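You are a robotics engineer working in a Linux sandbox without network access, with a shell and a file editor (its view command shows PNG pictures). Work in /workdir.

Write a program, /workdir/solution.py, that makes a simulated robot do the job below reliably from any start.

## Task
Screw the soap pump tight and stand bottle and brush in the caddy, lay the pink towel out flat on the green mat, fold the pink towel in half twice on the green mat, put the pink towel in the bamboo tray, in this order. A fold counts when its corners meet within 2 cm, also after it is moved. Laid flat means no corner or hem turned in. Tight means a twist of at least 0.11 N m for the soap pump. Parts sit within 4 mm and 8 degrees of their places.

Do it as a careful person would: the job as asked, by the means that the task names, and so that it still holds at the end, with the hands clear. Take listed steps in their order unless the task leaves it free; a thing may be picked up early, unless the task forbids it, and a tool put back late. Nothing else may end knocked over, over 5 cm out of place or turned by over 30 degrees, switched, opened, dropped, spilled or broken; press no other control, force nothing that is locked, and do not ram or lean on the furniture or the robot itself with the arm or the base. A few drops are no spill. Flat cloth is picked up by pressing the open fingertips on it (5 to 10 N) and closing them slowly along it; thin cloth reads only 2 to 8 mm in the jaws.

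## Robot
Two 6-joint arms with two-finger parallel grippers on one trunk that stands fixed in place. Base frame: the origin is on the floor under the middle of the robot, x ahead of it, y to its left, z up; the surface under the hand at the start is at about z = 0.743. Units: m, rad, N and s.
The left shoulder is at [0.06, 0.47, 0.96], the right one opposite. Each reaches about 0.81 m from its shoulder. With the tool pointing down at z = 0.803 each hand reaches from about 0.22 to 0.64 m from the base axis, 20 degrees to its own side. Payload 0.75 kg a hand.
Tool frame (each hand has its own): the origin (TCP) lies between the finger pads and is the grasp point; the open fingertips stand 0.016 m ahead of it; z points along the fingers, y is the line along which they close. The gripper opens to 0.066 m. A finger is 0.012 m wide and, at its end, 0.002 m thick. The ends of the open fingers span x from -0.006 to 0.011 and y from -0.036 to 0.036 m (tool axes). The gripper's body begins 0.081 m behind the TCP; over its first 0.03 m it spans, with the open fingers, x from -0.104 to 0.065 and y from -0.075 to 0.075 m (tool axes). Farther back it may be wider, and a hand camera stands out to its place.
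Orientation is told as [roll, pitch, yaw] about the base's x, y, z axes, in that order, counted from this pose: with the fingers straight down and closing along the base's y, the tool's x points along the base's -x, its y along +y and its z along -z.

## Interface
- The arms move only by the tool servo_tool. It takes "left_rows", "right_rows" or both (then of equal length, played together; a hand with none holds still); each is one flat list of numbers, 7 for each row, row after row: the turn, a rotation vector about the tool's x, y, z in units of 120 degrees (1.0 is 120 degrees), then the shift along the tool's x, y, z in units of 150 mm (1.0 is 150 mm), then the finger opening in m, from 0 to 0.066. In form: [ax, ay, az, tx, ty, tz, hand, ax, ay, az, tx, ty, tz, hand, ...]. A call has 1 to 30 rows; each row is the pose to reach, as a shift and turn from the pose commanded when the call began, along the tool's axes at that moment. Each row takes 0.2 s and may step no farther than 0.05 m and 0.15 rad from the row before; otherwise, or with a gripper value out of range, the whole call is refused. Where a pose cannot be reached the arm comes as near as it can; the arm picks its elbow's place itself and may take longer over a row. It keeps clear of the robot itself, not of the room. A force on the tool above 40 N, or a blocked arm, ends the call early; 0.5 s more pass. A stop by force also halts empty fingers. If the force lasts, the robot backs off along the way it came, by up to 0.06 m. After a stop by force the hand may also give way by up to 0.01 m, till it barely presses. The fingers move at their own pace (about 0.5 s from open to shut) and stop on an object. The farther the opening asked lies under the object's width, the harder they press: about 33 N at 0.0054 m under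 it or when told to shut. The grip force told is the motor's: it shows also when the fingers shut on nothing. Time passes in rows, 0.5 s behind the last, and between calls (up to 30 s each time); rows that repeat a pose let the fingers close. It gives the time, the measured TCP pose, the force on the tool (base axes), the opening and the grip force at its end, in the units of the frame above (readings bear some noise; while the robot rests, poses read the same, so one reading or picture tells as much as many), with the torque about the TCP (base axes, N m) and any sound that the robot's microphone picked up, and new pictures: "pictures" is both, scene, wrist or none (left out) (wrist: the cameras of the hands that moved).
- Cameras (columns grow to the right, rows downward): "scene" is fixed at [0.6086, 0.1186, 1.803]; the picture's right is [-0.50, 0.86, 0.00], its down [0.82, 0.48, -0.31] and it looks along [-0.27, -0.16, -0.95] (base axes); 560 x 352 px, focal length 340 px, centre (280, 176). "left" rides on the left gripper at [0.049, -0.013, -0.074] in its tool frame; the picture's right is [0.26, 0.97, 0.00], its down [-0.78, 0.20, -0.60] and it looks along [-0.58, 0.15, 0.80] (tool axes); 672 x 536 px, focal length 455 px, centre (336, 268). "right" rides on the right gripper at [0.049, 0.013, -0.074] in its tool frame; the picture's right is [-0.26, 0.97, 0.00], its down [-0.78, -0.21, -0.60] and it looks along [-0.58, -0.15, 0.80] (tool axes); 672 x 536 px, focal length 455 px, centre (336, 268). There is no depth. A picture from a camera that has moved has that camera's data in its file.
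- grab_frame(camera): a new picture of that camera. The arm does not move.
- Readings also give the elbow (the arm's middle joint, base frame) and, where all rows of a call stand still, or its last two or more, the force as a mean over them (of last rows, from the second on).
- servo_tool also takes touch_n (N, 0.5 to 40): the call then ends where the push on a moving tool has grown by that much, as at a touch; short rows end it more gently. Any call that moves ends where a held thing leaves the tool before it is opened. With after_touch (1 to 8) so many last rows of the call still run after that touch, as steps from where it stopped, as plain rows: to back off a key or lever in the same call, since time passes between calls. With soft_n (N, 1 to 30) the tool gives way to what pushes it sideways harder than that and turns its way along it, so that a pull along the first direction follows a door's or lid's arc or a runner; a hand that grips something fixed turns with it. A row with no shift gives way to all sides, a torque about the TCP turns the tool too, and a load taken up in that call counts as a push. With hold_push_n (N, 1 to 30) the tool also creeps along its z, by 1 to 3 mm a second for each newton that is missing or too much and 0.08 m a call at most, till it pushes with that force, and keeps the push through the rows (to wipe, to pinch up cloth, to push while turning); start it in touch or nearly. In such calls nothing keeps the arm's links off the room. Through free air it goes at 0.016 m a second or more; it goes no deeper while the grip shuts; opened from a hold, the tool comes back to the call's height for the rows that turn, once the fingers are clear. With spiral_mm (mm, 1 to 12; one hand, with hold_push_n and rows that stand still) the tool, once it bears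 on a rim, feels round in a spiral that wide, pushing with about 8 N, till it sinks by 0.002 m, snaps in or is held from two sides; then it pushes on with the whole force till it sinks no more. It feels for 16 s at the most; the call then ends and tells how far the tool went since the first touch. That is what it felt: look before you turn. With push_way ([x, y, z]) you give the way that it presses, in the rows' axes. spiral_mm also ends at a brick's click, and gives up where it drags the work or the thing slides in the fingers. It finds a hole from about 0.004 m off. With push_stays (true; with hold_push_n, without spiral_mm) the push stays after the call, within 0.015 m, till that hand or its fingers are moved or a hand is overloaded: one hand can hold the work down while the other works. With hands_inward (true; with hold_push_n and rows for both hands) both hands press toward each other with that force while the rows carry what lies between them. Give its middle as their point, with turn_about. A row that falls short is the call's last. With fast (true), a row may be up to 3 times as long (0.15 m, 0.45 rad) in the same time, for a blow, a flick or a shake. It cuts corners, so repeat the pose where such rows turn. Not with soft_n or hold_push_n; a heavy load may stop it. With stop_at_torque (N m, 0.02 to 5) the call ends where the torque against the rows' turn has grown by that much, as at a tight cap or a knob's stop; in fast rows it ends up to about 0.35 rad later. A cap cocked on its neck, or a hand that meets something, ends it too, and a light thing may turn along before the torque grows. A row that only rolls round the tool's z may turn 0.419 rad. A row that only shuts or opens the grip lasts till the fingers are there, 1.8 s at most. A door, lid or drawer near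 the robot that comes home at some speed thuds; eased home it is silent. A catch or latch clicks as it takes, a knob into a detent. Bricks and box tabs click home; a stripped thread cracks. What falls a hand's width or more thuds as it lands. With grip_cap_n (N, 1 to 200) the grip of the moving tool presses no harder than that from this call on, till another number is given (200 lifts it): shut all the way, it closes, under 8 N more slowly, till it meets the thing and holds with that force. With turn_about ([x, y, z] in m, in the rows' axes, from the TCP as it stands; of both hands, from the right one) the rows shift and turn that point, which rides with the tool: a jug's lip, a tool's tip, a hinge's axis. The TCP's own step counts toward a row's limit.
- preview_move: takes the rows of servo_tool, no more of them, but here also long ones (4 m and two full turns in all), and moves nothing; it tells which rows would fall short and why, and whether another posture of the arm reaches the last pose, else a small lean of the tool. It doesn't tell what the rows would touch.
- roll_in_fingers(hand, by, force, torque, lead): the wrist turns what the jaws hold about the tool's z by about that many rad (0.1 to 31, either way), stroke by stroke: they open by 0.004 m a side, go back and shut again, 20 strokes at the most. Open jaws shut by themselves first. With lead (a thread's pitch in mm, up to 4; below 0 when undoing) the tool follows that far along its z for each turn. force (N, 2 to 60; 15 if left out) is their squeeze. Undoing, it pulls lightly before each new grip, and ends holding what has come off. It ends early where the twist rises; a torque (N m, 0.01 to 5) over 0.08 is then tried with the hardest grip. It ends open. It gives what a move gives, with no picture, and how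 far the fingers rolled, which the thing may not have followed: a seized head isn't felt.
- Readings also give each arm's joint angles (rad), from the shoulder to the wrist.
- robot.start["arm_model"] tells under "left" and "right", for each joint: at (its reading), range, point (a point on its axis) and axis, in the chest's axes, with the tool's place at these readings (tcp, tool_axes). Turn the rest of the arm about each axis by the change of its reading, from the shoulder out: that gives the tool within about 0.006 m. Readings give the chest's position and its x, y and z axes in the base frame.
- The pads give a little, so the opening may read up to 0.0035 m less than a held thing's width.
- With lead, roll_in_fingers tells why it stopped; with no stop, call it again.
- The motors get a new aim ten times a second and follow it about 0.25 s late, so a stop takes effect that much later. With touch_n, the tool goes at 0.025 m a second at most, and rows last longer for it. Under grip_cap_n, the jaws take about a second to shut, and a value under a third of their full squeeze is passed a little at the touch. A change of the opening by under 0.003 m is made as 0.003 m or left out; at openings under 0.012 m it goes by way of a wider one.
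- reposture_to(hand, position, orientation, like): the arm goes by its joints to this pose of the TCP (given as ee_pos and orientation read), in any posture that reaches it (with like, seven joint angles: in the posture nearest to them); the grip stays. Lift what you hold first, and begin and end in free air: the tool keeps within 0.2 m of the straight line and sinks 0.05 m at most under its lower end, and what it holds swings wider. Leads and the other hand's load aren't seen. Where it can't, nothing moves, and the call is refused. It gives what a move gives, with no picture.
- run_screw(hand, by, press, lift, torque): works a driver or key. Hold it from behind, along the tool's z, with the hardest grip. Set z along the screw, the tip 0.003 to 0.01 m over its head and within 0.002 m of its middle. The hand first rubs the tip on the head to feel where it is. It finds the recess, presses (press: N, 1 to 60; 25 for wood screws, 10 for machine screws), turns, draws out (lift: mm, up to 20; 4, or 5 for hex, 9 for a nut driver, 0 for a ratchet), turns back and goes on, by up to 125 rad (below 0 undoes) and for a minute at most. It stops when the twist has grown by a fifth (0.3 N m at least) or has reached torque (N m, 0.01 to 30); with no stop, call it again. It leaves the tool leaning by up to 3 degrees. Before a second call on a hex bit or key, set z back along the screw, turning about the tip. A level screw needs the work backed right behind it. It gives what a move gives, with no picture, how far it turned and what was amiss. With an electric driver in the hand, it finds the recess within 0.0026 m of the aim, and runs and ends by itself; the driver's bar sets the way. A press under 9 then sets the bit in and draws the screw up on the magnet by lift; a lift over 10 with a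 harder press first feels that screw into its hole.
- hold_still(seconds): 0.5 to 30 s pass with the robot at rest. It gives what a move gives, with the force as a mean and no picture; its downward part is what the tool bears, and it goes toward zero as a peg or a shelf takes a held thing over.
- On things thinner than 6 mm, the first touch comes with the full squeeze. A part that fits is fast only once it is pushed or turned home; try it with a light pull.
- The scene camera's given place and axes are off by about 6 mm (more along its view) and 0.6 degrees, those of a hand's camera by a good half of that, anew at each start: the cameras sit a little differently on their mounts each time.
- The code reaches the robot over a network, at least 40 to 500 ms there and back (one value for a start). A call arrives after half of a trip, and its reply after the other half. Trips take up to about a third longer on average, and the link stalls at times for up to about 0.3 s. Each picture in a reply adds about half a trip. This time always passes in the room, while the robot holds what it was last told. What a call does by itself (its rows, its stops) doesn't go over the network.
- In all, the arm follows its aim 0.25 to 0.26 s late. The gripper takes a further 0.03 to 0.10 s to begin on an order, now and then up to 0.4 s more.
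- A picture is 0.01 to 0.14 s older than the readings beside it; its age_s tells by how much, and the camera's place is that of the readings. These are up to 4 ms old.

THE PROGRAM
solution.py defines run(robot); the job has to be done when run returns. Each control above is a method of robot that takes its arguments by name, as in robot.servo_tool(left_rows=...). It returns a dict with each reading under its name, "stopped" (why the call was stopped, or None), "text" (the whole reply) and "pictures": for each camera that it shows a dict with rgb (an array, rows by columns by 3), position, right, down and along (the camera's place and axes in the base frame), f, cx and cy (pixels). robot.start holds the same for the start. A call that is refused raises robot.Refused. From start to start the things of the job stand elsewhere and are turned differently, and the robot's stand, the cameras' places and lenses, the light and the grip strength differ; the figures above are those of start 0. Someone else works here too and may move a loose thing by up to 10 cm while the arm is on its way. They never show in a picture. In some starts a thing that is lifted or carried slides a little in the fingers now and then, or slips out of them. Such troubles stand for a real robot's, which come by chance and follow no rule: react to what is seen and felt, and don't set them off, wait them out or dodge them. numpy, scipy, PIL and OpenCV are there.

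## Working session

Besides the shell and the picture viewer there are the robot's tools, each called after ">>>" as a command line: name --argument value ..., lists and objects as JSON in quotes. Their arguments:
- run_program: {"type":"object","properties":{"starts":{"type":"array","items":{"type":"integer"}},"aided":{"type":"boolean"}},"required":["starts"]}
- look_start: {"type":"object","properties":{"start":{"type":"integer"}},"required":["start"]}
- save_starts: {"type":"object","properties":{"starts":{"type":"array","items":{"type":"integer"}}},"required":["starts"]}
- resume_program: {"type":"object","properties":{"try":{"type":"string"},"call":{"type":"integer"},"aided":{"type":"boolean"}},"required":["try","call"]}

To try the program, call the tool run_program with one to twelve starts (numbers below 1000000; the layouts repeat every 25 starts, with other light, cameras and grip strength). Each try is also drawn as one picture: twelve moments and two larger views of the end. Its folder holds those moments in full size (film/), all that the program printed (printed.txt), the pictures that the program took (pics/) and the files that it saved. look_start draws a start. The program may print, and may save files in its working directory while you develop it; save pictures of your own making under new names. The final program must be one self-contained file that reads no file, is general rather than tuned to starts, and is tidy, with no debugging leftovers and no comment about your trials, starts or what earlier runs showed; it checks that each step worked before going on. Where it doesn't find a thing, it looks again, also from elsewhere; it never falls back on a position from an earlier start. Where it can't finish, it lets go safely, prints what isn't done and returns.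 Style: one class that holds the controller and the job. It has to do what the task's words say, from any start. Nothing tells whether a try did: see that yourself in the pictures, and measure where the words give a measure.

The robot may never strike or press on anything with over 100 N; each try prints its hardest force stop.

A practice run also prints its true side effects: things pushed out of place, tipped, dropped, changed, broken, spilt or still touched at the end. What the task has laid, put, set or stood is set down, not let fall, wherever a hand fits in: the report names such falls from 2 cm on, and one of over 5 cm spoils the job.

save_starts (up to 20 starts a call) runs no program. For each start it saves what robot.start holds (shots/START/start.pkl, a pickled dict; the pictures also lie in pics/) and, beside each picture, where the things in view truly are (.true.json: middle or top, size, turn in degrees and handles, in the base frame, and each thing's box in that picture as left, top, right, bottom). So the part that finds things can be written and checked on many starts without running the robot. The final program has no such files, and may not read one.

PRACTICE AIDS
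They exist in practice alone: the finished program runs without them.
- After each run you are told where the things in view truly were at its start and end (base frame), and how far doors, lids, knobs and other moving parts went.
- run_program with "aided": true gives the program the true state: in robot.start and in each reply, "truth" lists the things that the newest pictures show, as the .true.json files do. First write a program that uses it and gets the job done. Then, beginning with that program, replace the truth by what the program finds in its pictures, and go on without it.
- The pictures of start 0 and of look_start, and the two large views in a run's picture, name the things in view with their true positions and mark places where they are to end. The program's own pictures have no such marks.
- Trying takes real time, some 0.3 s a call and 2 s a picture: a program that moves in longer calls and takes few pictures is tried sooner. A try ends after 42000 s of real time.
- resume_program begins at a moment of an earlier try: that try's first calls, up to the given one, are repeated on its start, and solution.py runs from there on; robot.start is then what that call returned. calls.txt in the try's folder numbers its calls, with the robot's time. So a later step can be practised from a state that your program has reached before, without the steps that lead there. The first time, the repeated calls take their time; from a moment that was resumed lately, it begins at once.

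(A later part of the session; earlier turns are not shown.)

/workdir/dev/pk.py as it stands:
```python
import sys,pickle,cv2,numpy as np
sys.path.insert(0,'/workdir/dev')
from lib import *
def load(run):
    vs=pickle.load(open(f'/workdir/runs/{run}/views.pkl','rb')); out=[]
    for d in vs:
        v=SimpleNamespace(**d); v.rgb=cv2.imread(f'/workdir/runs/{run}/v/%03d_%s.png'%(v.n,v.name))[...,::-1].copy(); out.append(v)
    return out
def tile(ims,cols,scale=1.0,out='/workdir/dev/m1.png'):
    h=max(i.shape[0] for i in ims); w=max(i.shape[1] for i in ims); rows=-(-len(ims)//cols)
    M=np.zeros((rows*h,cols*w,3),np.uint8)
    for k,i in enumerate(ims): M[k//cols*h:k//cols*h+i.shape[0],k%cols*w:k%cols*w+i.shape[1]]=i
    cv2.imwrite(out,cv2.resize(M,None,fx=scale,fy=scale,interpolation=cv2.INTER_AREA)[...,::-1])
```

```bash
cd /workdir/runs; cut -c1-230 017_start9/log.txt | sed -n 1,200p
```

```text
[  8.2] mat [ 0.3774 -0.0046  0.0075]
[  8.2]   see caddy [291.7, 362.3, 740.0] tilt 0 err [-2.3, 0.3, -0.0] q 0.00 
[  8.2]   see soap bottle [427.5, 368.4, 740.0] tilt 0 err [-0.5, -2.6, 0.0] q 0.00 
[  8.2]   see brush [638.7, 381.7, 740.0] tilt 0 err [-3.3, -0.3, -0.0] q 0.00 
[  8.2]   see soap pump [524.7, 296.0, 740.0] tilt 0 err [0.7, -2.5, 8.5] q 0.00 
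[ 11.9]   see soap bottle [423.2, 371.0, 740.0] tilt 0 err [-4.8, 0.0, -0.0] q 0.00 
[ 15.3]   see soap bottle [423.6, 371.1, 740.3] tilt 0 err [-4.4, 0.1, 0.3] q 0.94 
[ 17.0]   see soap bottle [422.2, 371.3, 740.9] tilt 0 err [-5.7, 0.3, 0.9] q 0.91 
[ 20.8]   see soap bottle [423.5, 371.6, 740.1] tilt 0 err [-4.4, 0.6, 0.1] q 0.81 
[ 26.5] grip soap bottle 48.0 [ 1.3  0.6 60.2]
[ 42.6]   see soap pump [520.3, 282.6, 759.5] tilt 103 err [-2.8, -0.1, 0.5] q 0.00 
[ 48.8]   see soap pump [518.6, 283.9, 759.7] tilt 103 err [-4.3, 1.2, 0.7] q 0.99 
[ 50.5]   see soap pump [518.6, 283.7, 759.9] tilt 103 err [-4.2, 1.1, 0.9] q 0.99 
[ 54.1]   see soap pump [519.0, 283.3, 761.0] tilt 103 err [-4.0, 0.6, 2.0] q 0.93 
[ 61.5] grip soap pump 30.8 [13.  -0.5  5.4]
[ 76.7]   see soap pump NONE
[ 81.2]   see soap pump [342.1, 184.0, 743.0] tilt 0 err [-6.2, -0.8, 8.5] q 0.00 
[ 85.2]   see soap pump [331.3, 193.7, 762.5] tilt 103 err [-3.2, 0.9, 0.5] q 0.00 
[ 91.8]   see soap pump [330.7, 193.7, 762.8] tilt 103 err [-4.0, 0.7, 0.8] q 0.91 
[ 97.0] grip soap pump 30.8 [13.5  0.4 14.5]
[112.1]   see soap pump [448.6, 108.4, 743.0] tilt 0 err [-1.9, -0.6, 0.5] q 0.00 
[118.0]   see soap pump [447.0, 109.8, 743.3] tilt 0 err [-3.4, 0.9, 0.8] q 0.99 
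[119.8]   see soap pump [447.1, 109.3, 743.8] tilt 0 err [-3.3, 0.4, 1.3] q 1.00 
[123.4]   see soap pump [447.1, 109.0, 744.6] tilt 0 err [-3.3, 0.1, 2.1] q 1.00 
[128.7] grip soap pump 31.2 [-0.2 -0.2 19.7]
[136.3]   see soap bottle [312.7, 30.0, 747.0] tilt 0 err [-1.5, 0.2, 4.0] q 0.66 moved [2.7, -0.0, 4.0]
[138.7]   see soap bottle [312.3, 30.2, 747.5] tilt 0 err [-1.9, 0.5, 4.5] q 0.66 moved [2.3, 0.2, 4.5]
[150.4]   see soap pump [282.6, 48.3, 876.1] tilt 1 err [-4.7, 0.2, 0.6] q 0.96 moved [-0.2, -0.2, -0.5]
[150.4]   see soap bottle [309.6, 30.3, 743.0] tilt 0 err [-4.6, 0.5, -0.0] q 0.00 moved [-0.4, 0.3, -0.0]
[150.4] RETRY the soap bottle is not where it was
[180.2]   see soap bottle [312.4, 28.5, 743.0] tilt 0 err [-1.6, -1.5, 0.0] q 0.00 
[182.5]   see soap pump [450.0, 109.4, 743.0] tilt 0 err [-12.8, 6.1, 0.5] q 0.00 
[187.0]   see soap pump [450.9, 109.6, 743.3] tilt 0 err [-12.1, 6.1, 0.8] q 0.92 
[188.7]   see soap pump [449.9, 110.1, 743.7] tilt 0 err [-13.3, 5.9, 1.2] q 0.83 
[192.6]   see soap pump [450.6, 109.7, 744.6] tilt 0 err [-12.7, 5.1, 2.1] q 0.94 
[199.1] grip soap pump 30.8 [-0.7  0.8 19.5]
[206.6]   see soap bottle [312.6, 30.7, 746.9] tilt 0 err [-1.4, 0.8, 3.9] q 0.66 moved [0.1, 2.2, 3.8]
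[208.9]   see soap bottle [312.7, 30.7, 748.2] tilt 0 err [-1.3, 0.8, 5.2] q 0.66 moved [0.3, 2.2, 5.2]
[219.9]   see soap pump [286.6, 42.6, 877.9] tilt 1 err [-12.4, 7.2, 1.4] q 0.90 moved [-0.2, -0.3, -0.3]
[219.9]   see soap bottle [313.4, 32.3, 743.0] tilt 0 err [-0.6, 1.3, 0.0] q 0.70 moved [0.9, 3.8, 0.0]
[221.9]   see soap pump [312.2, 31.5, 865.7] tilt 0 err [-13.7, 7.1, 2.2] q 0.93 moved [-0.4, 0.0, 0.3]
[221.9]   see soap bottle [311.0, 30.9, 742.7] tilt 0 err [-3.0, -0.1, -0.3] q 0.90 moved [-2.4, -1.4, -0.4]
[230.8] settled [ 0.4  1.8 -0.2]
[230.8]   true (' pump', [320, 27, 876], 36.0, 0) ('ottle', [314, 31, 797], -148.0, 0) F [-4.4, 8.6, 1.1] T [0.17, 0.18, -0.03]
[236.5]   see soap pump [310.1, 30.7, 845.4] tilt 1 err [-12.9, 6.4, 0.9] q 0.93 moved [-0.3, 0.4, 1.2]
[236.5]   see soap bottle [312.3, 30.7, 742.3] tilt 0 err [-1.7, -0.3, -0.7] q 0.88 moved [1.3, -0.2, -0.4]
[236.5] sunk [ 2.2 -0.   4.9]
[236.5]   true (' pump', [318, 27, 866], 44.0, 0) ('ottle', [314, 31, 797], -149.0, 0) F [1.8, -1.4, 11.9] T [0.31, 0.24, 0.0]
[236.5] state on time 236.5
[242.2] stroke 3.44 [311.   30.6 862. ] 30.4 
[242.2]   true (' pump', [312, 36, 864], -153.0, 0) ('ottle', [314, 31, 797], -149.0, 0) F [3.6, -6.6, 10.7] T [0.22, 0.31, 0.07]
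[250.3]   see soap pump [310.0, 31.3, 843.7] tilt 0 err [2.0, -8.6, 1.2] q 0.63 
[255.8] grip soap pump 30.4 [-1.2 -0.4 20.4]
[261.0] stroke 3.13 [311.   30.7 863.3] 30.4 
[261.0]   true (' pump', [317, 26, 863], 27.0, 0) ('ottle', [314, 31, 797], -149.0, 0) F [2.4, -1.8, 6.6] T [0.3, 0.25, 0.05]
[268.4]   see soap pump [310.4, 31.4, 841.9] tilt 1 err [-10.6, 8.9, 0.4] q 0.91 
[273.8] grip soap pump 30.4 [-0.2  0.9 23.2]
[279.1] stroke 3.14 [312.1  29.7 863.8] 30.4 
[279.1]   true (' pump', [312, 36, 861], -153.0, 0) ('ottle', [314, 31, 797], -149.0, 0) F [1.3, -4.3, 10.1] T [0.21, 0.36, 0.08]
[287.1]   see soap pump [310.0, 31.1, 840.9] tilt 1 err [1.9, -8.5, 1.4] q 0.68 
[291.5] grip soap pump 30.4 [ 0.4 -0.5 21.6]
[296.8] stroke 2.92 [309.6  29.5 861.2] 30.6 stopped in row 16 (left hand): the torque grew by the amount asked; the commanded pose is 
[296.8]   true (' pump', [316, 25, 860], 41.0, 0) ('ottle', [313, 29, 797], -154.0, 0) F [4.1, -7.2, 2.6] T [0.15, 0.22, -0.24]
[304.3]   see soap pump [309.0, 29.5, 839.3] tilt 0 err [-12.7, 7.0, 0.8] q 0.91 
[309.5] grip soap pump 30.6 [ 0.4 -0.5 21.7]
[312.0] stroke 0.08 [308.8  29.6 860.7] 30.6 stopped in row 3 (left hand): the torque grew by the amount asked; the commanded pose is n
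[312.0]   true (' pump', [318, 24, 860], 38.0, 1) ('ottle', [314, 29, 797], -156.0, 1) F [-1.0, 1.2, -0.3] T [-0.04, 0.11, -0.21]
[327.4] state tight time 327.4
[333.9]   see caddy [289.3, 361.4, 739.8] tilt 0 err [-4.7, -0.6, -0.2] q 0.00 
[337.4]   see soap bottle with its pump NONE
[342.3]   see soap bottle with its pump NONE
[345.8]   see soap bottle with its pump NONE
[347.9]   see soap bottle with its pump NONE
[350.6]   see soap bottle with its pump NONE
[353.0]   see soap bottle with its pump NONE
[355.5]   see soap bottle with its pump NONE
[357.9]   see soap bottle with its pump [312.1, 25.7, 743.1] tilt 0 err [-1.9, -3.3, 0.1] q 0.00 
[360.5]   see soap bottle with its pump NONE
[362.4]   see soap bottle with its pump NONE
[364.7]   see soap bottle with its pump NONE
[364.7] RETRY the soap bottle with its pump was not found
[369.6]   see caddy [291.6, 359.9, 740.0] tilt 0 err [-2.4, -2.1, 0.0] q 0.00 
[373.3]   see soap bottle with its pump NONE
[378.4]   see soap bottle with its pump NONE
[381.7]   see soap bottle with its pump NONE
[383.9]   see soap bottle with its pump NONE
[386.6]   see soap bottle with its pump NONE
[388.9]   see soap bottle with its pump NONE
[391.5]   see soap bottle with its pump NONE
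[393.7]   see soap bottle with its pump [312.8, 26.1, 743.1] tilt 0 err [-1.2, -2.9, 0.1] q 0.00 
[396.2]   see soap bottle with its pump NONE
[398.1]   see soap bottle with its pump NONE
[400.4]   see soap bottle with its pump NONE
[400.4] RETRY the soap bottle with its pump was not found
[405.4]   see caddy [291.1, 359.9, 739.9] tilt 0 err [-2.9, -2.1, -0.1] q 0.00 
[408.9]   see soap bottle with its pump NONE
[414.2]   see soap bottle with its pump NONE
[417.4]   see soap bottle with its pump NONE
[419.5]   see soap bottle with its pump NONE
[422.1]   see soap bottle with its pump NONE
[424.5]   see soap bottle with its pump NONE
[426.9]   see soap bottle with its pump NONE
[429.2]   see soap bottle with its pump [313.9, 26.6, 743.1] tilt 0 err [-0.1, -2.4, 0.1] q 0.00 
[431.8]   see soap bottle with its pump NONE
[433.8]   see soap bottle with its pump NONE
[436.0]   see soap bottle with its pump NONE
[436.0] RETRY the soap bottle with its pump was not found
[441.1]   see caddy [291.6, 360.1, 739.9] tilt 0 err [-2.4, -1.9, -0.1] q 0.00 
[444.8]   see soap bottle with its pump NONE
[449.9]   see soap bottle with its pump NONE
[453.2]   see soap bottle with its pump NONE
[455.3]   see soap bottle with its pump NONE
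[458.0]   see soap bottle with its pump NONE
[460.2]   see soap bottle with its pump NONE
[462.7]   see soap bottle with its pump NONE
[465.0]   see soap bottle with its pump [312.7, 26.4, 743.1] tilt 0 err [-1.3, -2.6, 0.1] q 0.00 
[467.6]   see soap bottle with its pump NONE
[469.6]   see soap bottle with its pump NONE
[471.9]   see soap bottle with its pump NONE
[471.9] RETRY the soap bottle with its pump was not found
[474.2] FAIL the soap bottle with its pump was not found
```

```bash
cd /workdir/runs; cut -c1-200 017_start0/log.txt | sed -n 14,110p
```

```text
[ 59.4]   see soap pump [312.6, 422.2, 762.4] tilt 103 err [-3.8, 1.7, 3.4] q 0.97 
[ 64.7] grip soap pump 31.1 [12.9 -1.6  1.4]
[ 81.0]   see soap pump [332.9, 192.1, 762.5] tilt 103 err [-3.8, -3.0, 0.5] q 0.00 
[ 87.8]   see soap pump [332.4, 194.2, 764.6] tilt 103 err [-4.4, -0.9, 2.6] q 0.93 
[ 94.8] grip soap pump 31.0 [12.7 -0.7 13.8]
[110.4]   see soap pump [451.5, 107.4, 743.0] tilt 0 err [-1.9, -2.7, 0.5] q 0.00 
[116.8]   see soap pump [449.5, 110.2, 743.5] tilt 0 err [-3.8, 0.2, 1.0] q 0.93 
[118.7]   see soap pump [449.2, 108.9, 744.2] tilt 0 err [-4.1, -1.1, 1.7] q 0.86 
[122.7]   see soap pump [449.1, 108.8, 747.2] tilt 0 err [-4.3, -1.2, 4.7] q 1.00 
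[128.6] grip soap pump 31.3 [ 1.   0.4 22.5]
[136.4]   see soap bottle [314.2, 34.1, 747.1] tilt 0 err [-1.9, 3.5, 4.1] q 0.66 moved [4.2, 4.1, 4.1]
[138.8]   see soap bottle [313.4, 32.7, 747.3] tilt 0 err [-2.7, 2.2, 4.3] q 0.65 moved [3.4, 2.7, 4.3]
[150.5]   see soap pump [284.7, 44.7, 874.2] tilt 0 err [-5.0, 0.1, 2.7] q 0.95 moved [0.9, -0.7, -1.9]
[150.5]   see soap bottle [306.1, 29.7, 742.9] tilt 0 err [-11.0, -1.9, -0.1] q 0.43 moved [-3.9, -0.3, -0.1]
[152.7]   see soap pump [305.5, 30.5, 864.4] tilt 0 err [-4.3, -0.1, 2.9] q 1.00 moved [0.2, -0.0, -0.1]
[152.7]   see soap bottle [313.9, 31.5, 742.7] tilt 0 err [-3.2, -0.1, -0.3] q 0.93 moved [7.7, 1.8, -0.2]
[157.4] settled [ 0.5 -0.2 -1.1]
[157.4]   true (' pump', [323, 29, 873], 50.0, 0) ('ottle', [317, 32, 797], 91.0, 0) F [-2.6, 3.9, 1.0] T [-0.26, -0.13, 0.03]
[162.2]   see soap pump [313.5, 30.4, 853.2] tilt 1 err [-4.6, -1.2, 8.7] q 0.90 moved [-1.0, 0.2, 2.2]
[162.2]   see soap bottle [316.4, 30.1, 743.1] tilt 0 err [-0.7, -1.5, 0.1] q 0.83 moved [2.5, -1.3, 0.4]
[162.2] sunk [ 2.7  0.5 -2.1]
[162.2]   true (' pump', [321, 28, 866], 46.0, 0) ('ottle', [317, 32, 797], 91.0, 0) F [2.3, -2.9, 10.2] T [0.4, 0.29, 0.07]
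[165.0]   see soap pump [312.9, 33.1, 855.2] tilt 1 err [-5.9, -0.0, 1.6] q 0.99 moved [0.7, 0.1, -1.5]
[165.0]   see soap bottle [312.1, 32.4, 742.7] tilt 0 err [-4.0, -0.2, -1.3] q 1.00 moved [-4.3, 2.3, -0.4]
[169.4] settled [ 0.3  0.1 -0.3]
[169.4]   true (' pump', [320, 30, 874], 46.0, 1) ('ottle', [316, 33, 797], 91.0, 1) F [5.5, -7.8, -5.0] T [-0.32, -0.11, -0.02]
[175.8]   see soap pump [311.9, 32.0, 847.2] tilt 0 err [-4.2, -0.7, 2.8] q 0.98 moved [0.1, -0.1, 0.2]
[175.8]   see soap bottle [313.8, 31.5, 742.3] tilt 0 err [-2.3, -1.1, -0.7] q 0.91 moved [1.7, -0.9, -0.4]
[175.8] sunk [1.7 0.3 3.1]
[175.8]   true (' pump', [320, 29, 866], 46.0, 0) ('ottle', [316, 33, 797], 91.0, 0) F [1.2, -7.2, 16.8] T [0.55, 0.2, 0.07]
[178.8]   see soap pump [312.7, 31.0, 866.1] tilt 0 err [-5.4, -0.8, 1.6] q 0.99 moved [-0.1, 0.1, -0.1]
[178.8]   see soap bottle [312.6, 32.1, 742.2] tilt 0 err [-2.6, -0.6, -1.8] q 1.00 moved [-1.3, 0.6, -0.1]
[182.1] settled [0.1 0.5 0.2]
[182.1]   true (' pump', [320, 31, 874], 46.0, 0) ('ottle', [315, 33, 797], 91.0, 0) F [-7.0, 12.8, -0.9] T [-0.12, -0.04, -0.01]
[188.5]   see soap pump [311.5, 32.0, 847.1] tilt 0 err [-4.6, -0.7, 2.6] q 0.98 moved [0.2, -0.1, 0.0]
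[188.5]   see soap bottle [313.5, 31.5, 741.9] tilt 0 err [-2.6, -1.1, -1.1] q 0.91 moved [0.9, -0.6, -0.3]
[188.5] sunk [1.7 0.2 2.8]
[188.5]   true (' pump', [320, 29, 866], 46.0, 0) ('ottle', [316, 33, 797], 91.0, 0) F [4.2, -7.3, 16.5] T [0.54, 0.2, 0.07]
[191.3]   see soap pump [313.9, 29.8, 864.2] tilt 1 err [-4.3, -0.9, 1.8] q 0.98 moved [-0.1, 0.1, -0.0]
[191.3]   see soap bottle [313.6, 31.3, 742.2] tilt 0 err [-2.5, -1.4, -1.8] q 0.96 moved [0.2, -0.2, 0.3]
[193.4] settled [-0.  -0.1  1.5]
[193.4]   true (' pump', [323, 28, 875], 46.0, 0) ('ottle', [316, 33, 797], 90.0, 1) F [0.6, -3.4, 3.2] T [0.29, 0.17, 0.05]
[197.0]   see soap pump [314.4, 30.4, 854.5] tilt 0 err [-5.6, -0.4, 4.0] q 0.96 moved [-0.5, 0.1, 1.2]
[197.0]   see soap bottle [313.0, 31.1, 742.4] tilt 0 err [-2.1, -0.5, -0.6] q 1.00 moved [-0.6, -0.2, 0.2]
[197.0] sunk [-1.6  1.4 -4.2]
[197.0]   true (' pump', [324, 27, 872], 45.0, 4) ('ottle', [315, 32, 797], 90.0, 0) F [2.3, -3.3, 12.4] T [0.38, 0.39, 0.07]
[199.6]   see soap pump [312.7, 33.8, 863.6] tilt 1 err [-5.4, -0.3, 4.0] q 0.92 moved [-0.1, 0.0, 0.1]
[199.6]   see soap bottle [313.1, 31.5, 742.2] tilt 0 err [-2.0, -1.1, -0.8] q 1.00 moved [0.2, 0.4, -0.2]
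[202.8] settled [ 0.4 -0.3 -0.1]
[202.8]   true (' pump', [323, 29, 872], 45.0, 3) ('ottle', [315, 33, 797], 90.0, 0) F [1.1, -3.1, 8.5] T [0.2, 0.17, 0.03]
[206.3]   see soap pump [315.3, 32.3, 854.2] tilt 1 err [-4.9, -0.3, 3.7] q 0.98 moved [0.2, 0.4, 0.2]
[206.3]   see soap bottle [313.3, 31.1, 742.1] tilt 0 err [-1.8, -0.5, -1.0] q 1.00 moved [0.2, -0.4, -0.1]
[206.3] sunk [-2.2 -0.5 -4.1]
[206.3]   true (' pump', [324, 29, 872], 44.0, 4) ('ottle', [315, 32, 797], 90.0, 0) F [4.7, -6.8, 17.7] T [0.26, 0.4, 0.04]
[208.8]   see soap pump [312.2, 31.7, 862.1] tilt 0 err [-4.8, 0.7, 3.5] q 0.97 moved [-0.0, -0.0, -0.1]
[208.8]   see soap bottle [313.1, 31.6, 741.9] tilt 0 err [-2.1, -1.0, -1.1] q 0.97 moved [-0.3, 0.5, -0.1]
[218.0] settled [ 1.3 -0.8  3.3]
[218.0]   true (' pump', [322, 27, 875], 44.0, 3) ('ottle', [316, 32, 797], 90.0, 0) F [3.5, -5.0, 2.0] T [0.13, 0.08, -0.02]
[224.2]   see soap pump [312.7, 30.7, 847.5] tilt 0 err [-4.6, -0.3, 3.0] q 0.98 moved [-0.1, -0.3, -0.4]
[224.2]   see soap bottle [314.8, 30.6, 741.5] tilt 0 err [-1.4, -1.0, -1.5] q 0.86 moved [1.7, -1.0, -0.4]
[224.2] sunk [1.9 0.7 2. ]
[224.2]   true (' pump', [321, 27, 866], 44.0, 1) ('ottle', [316, 32, 797], 89.0, 1) F [1.6, -2.3, 20.3] T [0.52, 0.33, 0.05]
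[224.2] RETRY the soap pump does not go into its place
[255.3]   see soap bottle [310.2, 25.6, 743.0] tilt 0 err [-1.8, -2.4, 0.0] q 0.00 
[257.8]   see soap pump [452.1, 109.7, 743.0] tilt 0 err [-11.7, 6.4, 0.5] q 0.00 
[262.8]   see soap pump [453.5, 109.3, 743.4] tilt 0 err [-10.4, 5.8, 0.9] q 0.95 
[264.7]   see soap pump [452.6, 109.9, 743.9] tilt 0 err [-11.7, 5.4, 1.4] q 0.82 
[268.9]   see soap pump [452.7, 109.4, 745.8] tilt 0 err [-11.7, 4.7, 3.3] q 0.96 
[277.0] grip soap pump 30.5 [-0.6  1.4 20.1]
[284.9]   see soap bottle [308.9, 33.2, 747.0] tilt 0 err [-3.1, 5.2, 4.0] q 0.61 moved [-1.3, 7.5, 4.0]
[287.3]   see soap bottle [310.1, 31.5, 747.5] tilt 0 err [-1.9, 3.6, 4.5] q 0.66 moved [-0.1, 5.8, 4.5]
[299.0]   see soap pump [282.8, 40.5, 877.7] tilt 0 err [-12.1, 8.0, 4.2] q 0.88 moved [-2.0, 0.7, 1.4]
[299.0]   see soap bottle [311.6, 27.1, 743.0] tilt 0 err [-1.4, -1.9, 0.0] q 0.10 moved [1.4, 1.5, 0.0]
[299.0] RETRY the soap bottle is not where it was
[329.7]   see soap bottle [310.8, 28.0, 743.0] tilt 0 err [-2.2, -2.0, 0.0] q 0.00 
[332.4]   see soap pump [453.1, 108.4, 743.0] tilt 0 err [-3.3, -2.1, 0.5] q 0.00 
[337.8]   see soap pump [452.4, 109.0, 743.5] tilt 0 err [-3.8, -1.5, 1.0] q 0.90 
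[339.7]   see soap pump [452.5, 110.0, 744.1] tilt 0 err [-3.8, -0.5, 1.6] q 0.98 
[343.6]   see soap pump [452.8, 109.7, 746.1] tilt 0 err [-3.6, -0.8, 3.6] q 0.95 
[352.2] grip soap pump 31.3 [-1.   0.1 21. ]
[359.9]   see soap bottle [310.7, 34.2, 747.1] tilt 0 err [-2.3, 4.2, 4.1] q 0.54 moved [-0.2, 6.2, 4.1]
[362.3]   see soap bottle [310.6, 33.3, 747.3] tilt 0 err [-2.4, 3.4, 4.3] q 0.67 moved [-0.2, 5.4, 4.3]
[377.9]   see soap pump [283.3, 46.1, 873.3] tilt 0 err [-4.0, 0.2, 2.8] q 0.96 moved [-0.6, 0.3, -1.2]
[377.9]   see soap bottle [310.9, 27.8, 743.0] tilt 0 err [-1.1, -2.2, 0.0] q 0.22 moved [0.1, -0.2, -0.0]
[377.9] RETRY the soap bottle is not where it was
[408.6]   see soap bottle [309.6, 27.2, 743.0] tilt 0 err [-2.4, -2.8, 0.0] q 0.00 
[411.2]   see soap pump [449.7, 111.0, 743.0] tilt 0 err [-4.2, -0.7, 0.5] q 0.00 
[415.9]   see soap pump [451.1, 111.2, 743.4] tilt 0 err [-2.8, -0.5, 0.9] q 0.98 
[417.9]   see soap pump [450.5, 111.7, 744.1] tilt 0 err [-3.4, -0.0, 1.6] q 0.99 
[421.8]   see soap pump [451.0, 110.9, 747.7] tilt 0 err [-2.9, -0.8, 5.2] q 1.00 
[426.4] grip soap pump 31.3 [-0.6 -0.8 19.8]
[434.2]   see soap bottle [309.6, 34.4, 747.9] tilt 0 err [-2.4, 4.4, 4.9] q 0.61 moved [0.1, 7.2, 4.9]
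[436.8]   see soap bottle [309.4, 33.6, 748.0] tilt 0 err [-2.5, 3.7, 5.0] q 0.66 moved [-0.1, 6.4, 5.0]
[449.8]   see soap pump [281.8, 42.4, 875.4] tilt 1 err [-4.7, -0.3, 3.0] q 0.96 moved [-1.3, 0.3, -1.7]
[449.8]   see soap bottle [309.7, 27.8, 743.0] tilt 0 err [-1.3, -2.2, 0.0] q 0.20 moved [0.2, 0.6, -0.0]
[449.8] RETRY the soap bottle is not where it was
[477.4] FAIL the soap bottle is not where it was
```

```bash
cd /workdir/runs; cut -c1-200 017_start1/log.txt | sed -n 14,62p; echo; cut -c1-200 017_start36/log.txt | grep -v NONE | sed -n 10,120p
```

```text
[ 45.9]   see soap pump [545.3, 307.2, 760.6] tilt 103 err [-1.9, 2.1, 1.6] q 0.96 
[ 52.9] grip soap pump 30.8 [12.  -0.2  5.9]
[ 74.1]   see soap pump [329.4, 194.0, 762.5] tilt 103 err [-2.3, 0.0, -0.5] q 0.00 
[ 79.3]   see soap pump [328.5, 194.8, 762.9] tilt 103 err [-3.1, 0.9, -0.1] q 0.88 
[ 83.5] grip soap pump 30.8 [13.2  0.  13.9]
[ 97.0]   see soap pump [448.5, 110.2, 743.0] tilt 0 err [-1.9, 0.2, 0.5] q 0.00 
[101.9]   see soap pump [458.0, 94.3, 743.5] tilt 0 err [-12.4, 18.3, 1.0] q 0.10 
[103.5]   see soap pump [494.8, 32.0, 743.0] tilt 0 err [-11.0, 1.7, 0.5] q 0.01 
[109.4]   see soap pump [494.6, 31.9, 743.3] tilt 0 err [-11.2, 1.7, 0.8] q 0.92 
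[110.6]   see soap pump [494.1, 32.1, 743.5] tilt 0 err [-11.5, 2.2, 1.0] q 0.91 
[113.3]   see soap pump [493.4, 32.9, 743.5] tilt 0 err [-12.2, 3.0, 1.0] q 0.94 
[118.3] grip soap pump 31.5 [ 4.6  0.4 22.2]
[125.4]   see soap bottle [312.6, 34.5, 747.5] tilt 0 err [-0.4, 6.6, 4.5] q 0.44 moved [2.6, 4.5, 4.5]
[127.0]   see soap bottle [311.8, 33.0, 748.2] tilt 0 err [-1.1, 5.1, 5.2] q 0.65 moved [1.8, 3.0, 5.2]
[139.6]   see soap pump [284.5, 48.7, 870.0] tilt 0 err [-13.1, 2.5, 1.6] q 0.76 moved [0.2, -1.2, 0.7]
[139.6]   see soap bottle [316.1, 28.9, 743.2] tilt 0 err [2.1, 0.0, -0.8] q 0.45 moved [6.1, -1.1, 0.2]
[140.8]   see soap pump [316.5, 29.0, 865.3] tilt 0 err [-13.3, 2.8, 1.8] q 0.84 moved [-0.1, -0.0, 0.0]
[140.8]   see soap bottle [313.0, 29.6, 743.7] tilt 0 err [-1.1, 0.7, -0.3] q 0.96 moved [-3.2, 0.7, 0.5]
[146.9] settled [ 0.1 -0.6  0.1]
[146.9]   true (' pump', [321, 30, 877], 118.0, 0) ('ottle', [316, 29, 799], 38.0, 0) F [4.7, -10.4, -2.4] T [0.3, 0.05, 0.03]
[150.1]   see soap pump [315.3, 27.7, 853.1] tilt 1 err [-12.6, 1.8, 1.5] q 0.86 moved [0.7, -0.2, -0.2]
[150.1]   see soap bottle [314.5, 29.6, 743.9] tilt 0 err [-1.5, 1.7, -0.1] q 0.82 moved [1.5, -0.0, 0.2]
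[150.1] sunk [-0.8  2.  -1.1]
[150.1]   true (' pump', [323, 29, 873], 118.0, 0) ('ottle', [316, 28, 798], 38.0, 1) F [1.3, 0.0, 11.9] T [0.39, 0.22, 0.09]
[151.5]   see soap pump [313.3, 29.7, 863.9] tilt 0 err [-12.5, 2.6, 0.4] q 0.89 moved [-0.0, 0.0, 0.0]
[151.5]   see soap bottle [314.0, 29.9, 743.6] tilt 0 err [-1.0, 1.0, -0.4] q 0.88 moved [-0.5, 0.3, -0.4]
[154.5] settled [ 0.1  0.  -0.1]
[154.5]   true (' pump', [322, 31, 877], 118.0, 1) ('ottle', [315, 29, 798], 38.0, 1) F [-1.2, 1.0, 1.4] T [-0.28, -0.22, -0.03]
[157.7]   see soap pump [314.9, 29.5, 852.2] tilt 0 err [-14.0, 2.4, 2.6] q 0.90 moved [-0.5, 0.2, 0.9]
[157.7]   see soap bottle [314.6, 29.2, 743.7] tilt 0 err [-1.5, 1.3, -0.3] q 0.82 moved [0.6, -0.7, 0.1]
[157.7] sunk [-0.4 -0.1 -0.4]
[157.7]   true (' pump', [324, 30, 871], 117.0, 5) ('ottle', [316, 28, 798], 38.0, 1) F [0.4, -0.6, 9.6] T [0.39, 0.28, 0.06]
[159.1]   see soap pump [314.6, 28.7, 866.1] tilt 1 err [-13.9, 3.4, 1.7] q 0.85 moved [-0.2, 0.1, 0.1]
[159.1]   see soap bottle [314.4, 29.3, 743.3] tilt 0 err [-0.6, 1.4, -0.7] q 0.85 moved [-0.2, 0.1, -0.4]
[161.2] settled [ 0.1 -0.2  0.7]
[161.2]   true (' pump', [322, 30, 876], 117.0, 5) ('ottle', [315, 29, 798], 38.0, 1) F [-2.0, 5.1, 1.5] T [-0.26, -0.17, -0.01]
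[165.4]   see soap pump [315.3, 28.5, 845.8] tilt 1 err [-12.6, 2.5, 1.2] q 0.91 moved [0.6, -0.4, -0.8]
[165.4]   see soap bottle [316.2, 28.5, 743.2] tilt 0 err [-0.9, 1.6, 0.2] q 0.79 moved [1.8, -0.8, -0.2]
[165.4] sunk [0.8 0.2 5.4]
[165.4]   true (' pump', [323, 29, 866], 117.0, 1) ('ottle', [317, 27, 797], 38.0, 1) F [0.3, -4.2, 16.0] T [0.52, 0.13, 0.07]
[165.4] state on time 165.4
[172.1] stroke 3.55 [311.1  27.5 865.2] 30.6 
[172.1]   true (' pump', [307, 29, 865], -108.0, 3) ('ottle', [315, 29, 798], 39.0, 3) F [-4.4, 3.7, 8.3] T [-0.11, 0.45, 0.06]
[177.8]   see soap pump [317.4, 18.7, 842.6] tilt 25 err [8.0, -7.1, -0.6] q 0.35 
[177.8] RETRY the soap pump is not between the fingers
[192.3]   see soap bottle NONE
[196.8]   see soap bottle NONE
[199.6]   see soap bottle NONE
[201.0]   see soap bottle NONE

[ 23.7] grip soap bottle 47.5 [ 1.3  0.1 59.4]
[ 39.4]   see soap pump [416.4, 430.5, 740.0] tilt 0 err [-1.4, -2.1, 0.5] q 0.00 
[ 44.1]   see soap pump [416.6, 431.7, 740.2] tilt 0 err [-1.3, -0.8, 0.7] q 0.94 
[ 45.5]   see soap pump [415.5, 431.4, 740.5] tilt 0 err [-2.4, -1.1, 1.0] q 0.96 
[ 48.8]   see soap pump [416.1, 431.8, 740.3] tilt 0 err [-1.8, -0.8, 0.8] q 1.00 
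[ 54.8] grip soap pump 31.2 [-1.   0.2 21. ]
[ 62.1]   see soap bottle [311.2, 34.9, 748.9] tilt 0 err [-1.9, 1.9, 5.9] q 0.59 moved [1.2, 4.9, 5.9]
[ 64.2]   see soap bottle [310.8, 33.5, 748.4] tilt 0 err [-2.2, 0.5, 5.4] q 0.67 moved [0.8, 3.5, 5.4]
[ 75.6]   see soap pump [283.1, 45.7, 876.9] tilt 0 err [-2.7, -0.3, 3.3] q 0.90 moved [-0.4, 0.2, -0.2]
[ 75.6]   see soap bottle [303.5, 32.6, 742.9] tilt 0 err [-9.6, -1.4, -0.1] q 0.28 moved [-6.5, 2.6, -0.1]
[ 75.6] RETRY the soap bottle is not where it was
[103.8]   see soap bottle [311.3, 30.5, 743.0] tilt 0 err [-1.7, -4.5, 0.0] q 0.00 
[106.1]   see soap pump [449.7, 109.7, 743.0] tilt 0 err [-4.1, -4.6, 0.5] q 0.00 
[110.0]   see soap pump [450.5, 110.7, 743.3] tilt 0 err [-2.4, -2.4, 0.8] q 0.72 
[112.4]   see soap pump [450.6, 110.7, 743.7] tilt 0 err [-2.4, -2.5, 1.2] q 0.96 
[115.7]   see soap pump [450.2, 111.3, 745.6] tilt 0 err [-2.8, -2.0, 3.1] q 1.00 
[120.6] grip soap pump 31.2 [-0.4 -0.5 20.1]
[127.9]   see soap bottle [311.8, 36.1, 748.0] tilt 0 err [-1.1, 1.1, 5.0] q 0.59 moved [0.5, 5.6, 4.9]
[129.9]   see soap bottle [310.5, 34.6, 748.2] tilt 0 err [-2.5, -0.3, 5.2] q 0.67 moved [-0.8, 4.1, 5.1]
[140.5]   see soap pump [284.8, 46.1, 874.9] tilt 0 err [-2.2, 0.6, 3.4] q 0.86 moved [-0.3, 0.1, -0.8]
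[140.5]   see soap bottle [311.3, 30.5, 743.0] tilt 0 err [-2.7, -5.5, 0.0] q 0.00 moved [0.0, 0.0, 0.0]
[140.5] RETRY the soap bottle is not where it was
[169.1]   see soap bottle [312.3, 31.6, 743.0] tilt 0 err [-0.7, -4.4, 0.0] q 0.00 
[171.2]   see soap pump [450.8, 109.8, 743.0] tilt 0 err [-3.0, -3.5, 0.5] q 0.00 
[175.3]   see soap pump [452.0, 110.6, 743.2] tilt 0 err [-2.3, -4.0, 0.7] q 0.91 
[177.2]   see soap pump [450.7, 111.0, 743.4] tilt 0 err [-3.0, -2.2, 0.9] q 0.71 
[181.3]   see soap pump [450.9, 110.8, 746.0] tilt 0 err [-2.9, -2.5, 3.5] q 1.00 
[185.1] grip soap pump 31.2 [-0.6 -0.  20.1]
[192.4]   see soap bottle [312.5, 37.0, 748.1] tilt 0 err [-0.4, 1.0, 5.1] q 0.60 moved [0.2, 5.4, 5.0]
[194.5]   see soap bottle [311.6, 36.2, 748.2] tilt 0 err [-1.4, 0.3, 5.2] q 0.67 moved [-0.8, 4.6, 5.1]
[205.8]   see soap pump [285.8, 47.0, 874.5] tilt 0 err [-2.9, -0.2, 4.0] q 0.92 moved [0.2, -0.0, -0.7]
[205.8]   see soap bottle [314.3, 32.2, 743.1] tilt 0 err [0.3, -4.8, 0.1] q 0.15 moved [2.0, 0.6, 0.0]
[205.8] RETRY the soap bottle is not where it was
[234.3]   see soap bottle [313.6, 33.6, 743.0] tilt 0 err [-0.4, -3.4, 0.0] q 0.00 
[236.4]   see soap pump [450.8, 106.6, 743.0] tilt 0 err [-1.8, -1.6, 0.5] q 0.00 
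[240.5]   see soap pump [452.5, 105.7, 743.2] tilt 0 err [-0.5, -2.7, 0.7] q 0.88 
[242.1]   see soap pump [451.8, 107.4, 743.6] tilt 0 err [-2.3, -1.9, 1.1] q 0.99 
[245.7]   see soap pump [451.0, 107.9, 745.8] tilt 0 err [-3.1, -1.4, 3.3] q 1.00 
[252.8] grip soap pump 31.2 [ 0.5 -0.6 22.7]
[260.1]   see soap bottle [311.8, 38.7, 748.3] tilt 0 err [-2.2, 1.7, 5.3] q 0.59 moved [-1.9, 5.1, 5.3]
[262.2]   see soap bottle [311.6, 37.4, 748.2] tilt 0 err [-2.3, 0.4, 5.2] q 0.64 moved [-2.1, 3.8, 5.1]
[272.7]   see soap pump [287.5, 48.8, 875.2] tilt 1 err [-2.0, -0.5, 3.7] q 0.89 moved [-0.1, 0.1, 0.3]
[272.7]   see soap bottle [314.2, 34.1, 743.1] tilt 0 err [0.2, -3.9, 0.1] q 0.33 moved [0.6, 0.6, 0.0]
[274.5]   see soap pump [313.5, 33.5, 864.9] tilt 0 err [-3.2, -0.6, 3.4] q 0.90 moved [-0.2, 0.0, 0.1]
[274.5]   see soap bottle [311.5, 36.7, 743.5] tilt 0 err [-2.5, -1.3, 0.5] q 0.95 moved [-2.7, 2.6, 0.4]
[282.3] settled [-1.8  1.2 -1.6]
[282.3]   true (' pump', [307, 41, 873], -120.0, 1) ('ottle', [314, 38, 797], 16.0, 0) F [1.5, -5.2, -3.0] T [0.25, 0.14, 0.05]
[287.4]   see soap pump [311.3, 36.5, 847.8] tilt 0 err [-3.4, -0.6, 3.3] q 0.98 moved [-0.2, 0.0, 0.3]
[287.4]   see soap bottle [312.6, 36.5, 743.4] tilt 0 err [-1.4, -1.5, 0.4] q 1.00 moved [1.1, -0.3, -0.1]
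[287.4] sunk [ 1.3 -0.1  3.5]
[287.4]   true (' pump', [310, 40, 866], -120.0, 0) ('ottle', [314, 38, 797], 16.0, 0) F [1.2, -1.7, 19.5] T [0.42, 0.34, 0.04]
[289.6]   see soap pump [310.6, 38.0, 863.4] tilt 0 err [-3.1, -0.3, 2.9] q 0.98 moved [-0.1, 0.2, -0.3]
[289.6]   see soap bottle [311.1, 37.8, 743.4] tilt 0 err [-1.9, -1.2, -0.6] q 0.96 moved [-1.5, 1.4, 0.1]
[291.3] settled [-0.3  0.5  2. ]
[291.3]   true (' pump', [309, 42, 876], -120.0, 1) ('ottle', [313, 39, 797], 16.0, 0) F [1.7, -4.3, 4.1] T [0.25, 0.08, 0.04]
[296.6]   see soap pump [311.0, 36.5, 848.6] tilt 0 err [-2.8, -0.7, 4.1] q 0.95 moved [-0.4, -0.0, 0.7]
[296.6]   see soap bottle [312.2, 36.8, 743.4] tilt 0 err [-0.8, -1.3, 0.4] q 1.00 moved [1.1, -1.1, -0.0]
[296.6] sunk [1.2 0.2 2.9]
[296.6]   true (' pump', [309, 40, 866], -118.0, 1) ('ottle', [313, 38, 797], 16.0, 1) F [1.8, -6.6, 18.5] T [0.38, 0.26, -0.05]
[298.7]   see soap pump [312.9, 36.7, 865.6] tilt 0 err [-2.9, -0.6, 3.1] q 0.98 moved [0.2, 0.0, -0.6]
[298.7]   see soap bottle [311.4, 38.1, 743.9] tilt 0 err [-1.6, -1.9, -1.1] q 0.95 moved [-0.8, 1.3, 0.5]
[304.4] settled [-0.4 -0.2 -0.5]
[304.4]   true (' pump', [308, 42, 874], -118.0, 1) ('ottle', [313, 39, 797], 16.0, 0) F [0.3, 1.4, 3.0] T [-0.07, 0.0, -0.04]
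[309.5]   see soap pump [309.8, 38.0, 847.7] tilt 0 err [-2.9, -0.3, 3.2] q 0.98 moved [-0.0, 0.0, 0.1]
[309.5]   see soap bottle [310.9, 37.7, 744.0] tilt 0 err [-2.1, -1.3, 1.0] q 0.97 moved [-0.5, -0.4, 0.1]
[309.5] sunk [ 1.1 -0.3  4.3]
[309.5]   true (' pump', [308, 41, 866], -118.0, 0) ('ottle', [313, 39, 797], 16.0, 0) F [1.6, -6.9, 17.9] T [0.43, 0.2, -0.05]
[309.5] state on time 309.5
[314.9] stroke 3.42 [310.5  37.7 867.2] 31.2 
[314.9]   true (' pump', [318, 34, 864], 46.0, 1) ('ottle', [313, 39, 797], 16.0, 1) F [0.4, -5.0, 14.9] T [0.07, 0.43, 0.15]
[322.3]   see soap pump [310.1, 38.5, 847.2] tilt 2 err [-3.5, 0.1, 4.9] q 0.94 
[326.2] grip soap pump 31.2 [ 0.7 -0.6 21. ]
[331.1] stroke 3.14 [309.   38.  867.9] 31.2 
[331.1]   true (' pump', [307, 43, 863], -133.0, 1) ('ottle', [311, 40, 797], 16.0, 1) F [3.2, -7.4, 1.3] T [0.1, 0.07, 0.05]
[338.5]   see soap pump [308.8, 38.7, 845.3] tilt 0 err [-3.2, -0.6, 3.8] q 0.92 
[342.3] grip soap pump 31.0 [-0.5  0.1 22.7]
[347.3] stroke 3.14 [310.2  36.2 867.6] 30.7 
[347.3]   true (' pump', [315, 35, 861], 49.0, 1) ('ottle', [312, 40, 797], 16.0, 1) F [1.0, 0.2, 5.0] T [-0.09, 0.27, 0.06]
[354.4]   see soap pump [309.2, 37.8, 845.2] tilt 2 err [-3.4, -0.4, 5.9] q 0.92 
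[358.6] grip soap pump 30.7 [-0.2 -0.7 20.7]
[364.0] stroke 3.07 [309.6  37.2 865. ] 30.5 stopped in row 16 (left hand): the torque grew by the amount asked; the commanded pose is 
[364.0]   true (' pump', [308, 41, 860], -119.0, 1) ('ottle', [313, 39, 797], 14.0, 1) F [4.1, -4.8, 3.4] T [0.11, 0.13, -0.21]
[371.3]   see soap pump [309.6, 37.2, 842.2] tilt 1 err [-2.9, -0.9, 3.8] q 0.91 
[376.3] grip soap pump 30.5 [ 0.7 -0.2 24.2]
[378.5] stroke 0.11 [308.9  35.  865.8] 30.5 stopped in row 3 (left hand): the torque grew by the amount asked; the commanded pose is n
[378.5]   true (' pump', [308, 38, 860], -123.0, 0) ('ottle', [312, 35, 797], 7.0, 0) F [0.7, -1.6, 0.7] T [0.01, -0.02, -0.28]
[393.1] state tight time 393.1
[397.7]   see caddy [277.8, 327.7, 739.8] tilt 0 err [-3.2, -2.3, -0.2] q 0.00 
[419.2]   see soap bottle with its pump [313.0, 29.1, 743.1] tilt 0 err [-0.0, -5.9, 0.1] q 0.00 
[425.2] RETRY the soap bottle with its pump was not found
[429.9]   see caddy [279.7, 326.9, 739.9] tilt 0 err [-1.3, -3.1, -0.1] q 0.00 
[452.5]   see soap bottle with its pump [313.2, 28.5, 743.1] tilt 0 err [0.2, -6.5, 0.1] q 0.00 
[458.7] RETRY the soap bottle with its pump was not found
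[463.1]   see caddy [279.7, 326.9, 739.8] tilt 0 err [-1.3, -3.1, -0.2] q 0.00 
[485.3]   see soap bottle with its pump [312.1, 29.0, 743.1] tilt 0 err [-0.9, -6.0, 0.1] q 0.00 
[491.4] RETRY the soap bottle with its pump was not found
[496.0]   see caddy [278.5, 327.8, 739.8] tilt 0 err [-2.5, -2.2, -0.2] q 0.00 
[517.8]   see soap bottle with its pump [313.4, 28.5, 743.1] tilt 0 err [0.4, -6.5, 0.1] q 0.00 
[524.2] RETRY the soap bottle with its pump was not found
[526.2] FAIL the soap bottle with its pump was not found
```

```bash
cd /workdir/dev; cat > /tmp/a.py <<'E'
import sys; sys.path.insert(0,"/workdir/dev")
from pk import *
ims=[]
for r,ts in (('9',(150.4,221.9,236.5,337.4,342.3,345.8)),('1',(177.8,192.3,196.8))):
    vs=load('017_start'+r)
    for t in ts:
        v=[v for v in vs if abs(v.t-t)<.06][0]; im=v.rgb.copy(); cv2.putText(im,f'{r} {t} {v.name} n{v.n}',(5,20),0,.7,(255,255,0),2); ims.append(im)
tile(ims,3,.75)
E
python3 /tmp/a.py; grep -il "crack" /workdir/runs/017_*/calls.txt; tail -3 /workdir/runs/017_start9/calls.txt | cut -c1-300
```

```text
291 471.9 s servo_tool
292 472.3 s grab_frame
293 474.2 s servo_tool
```

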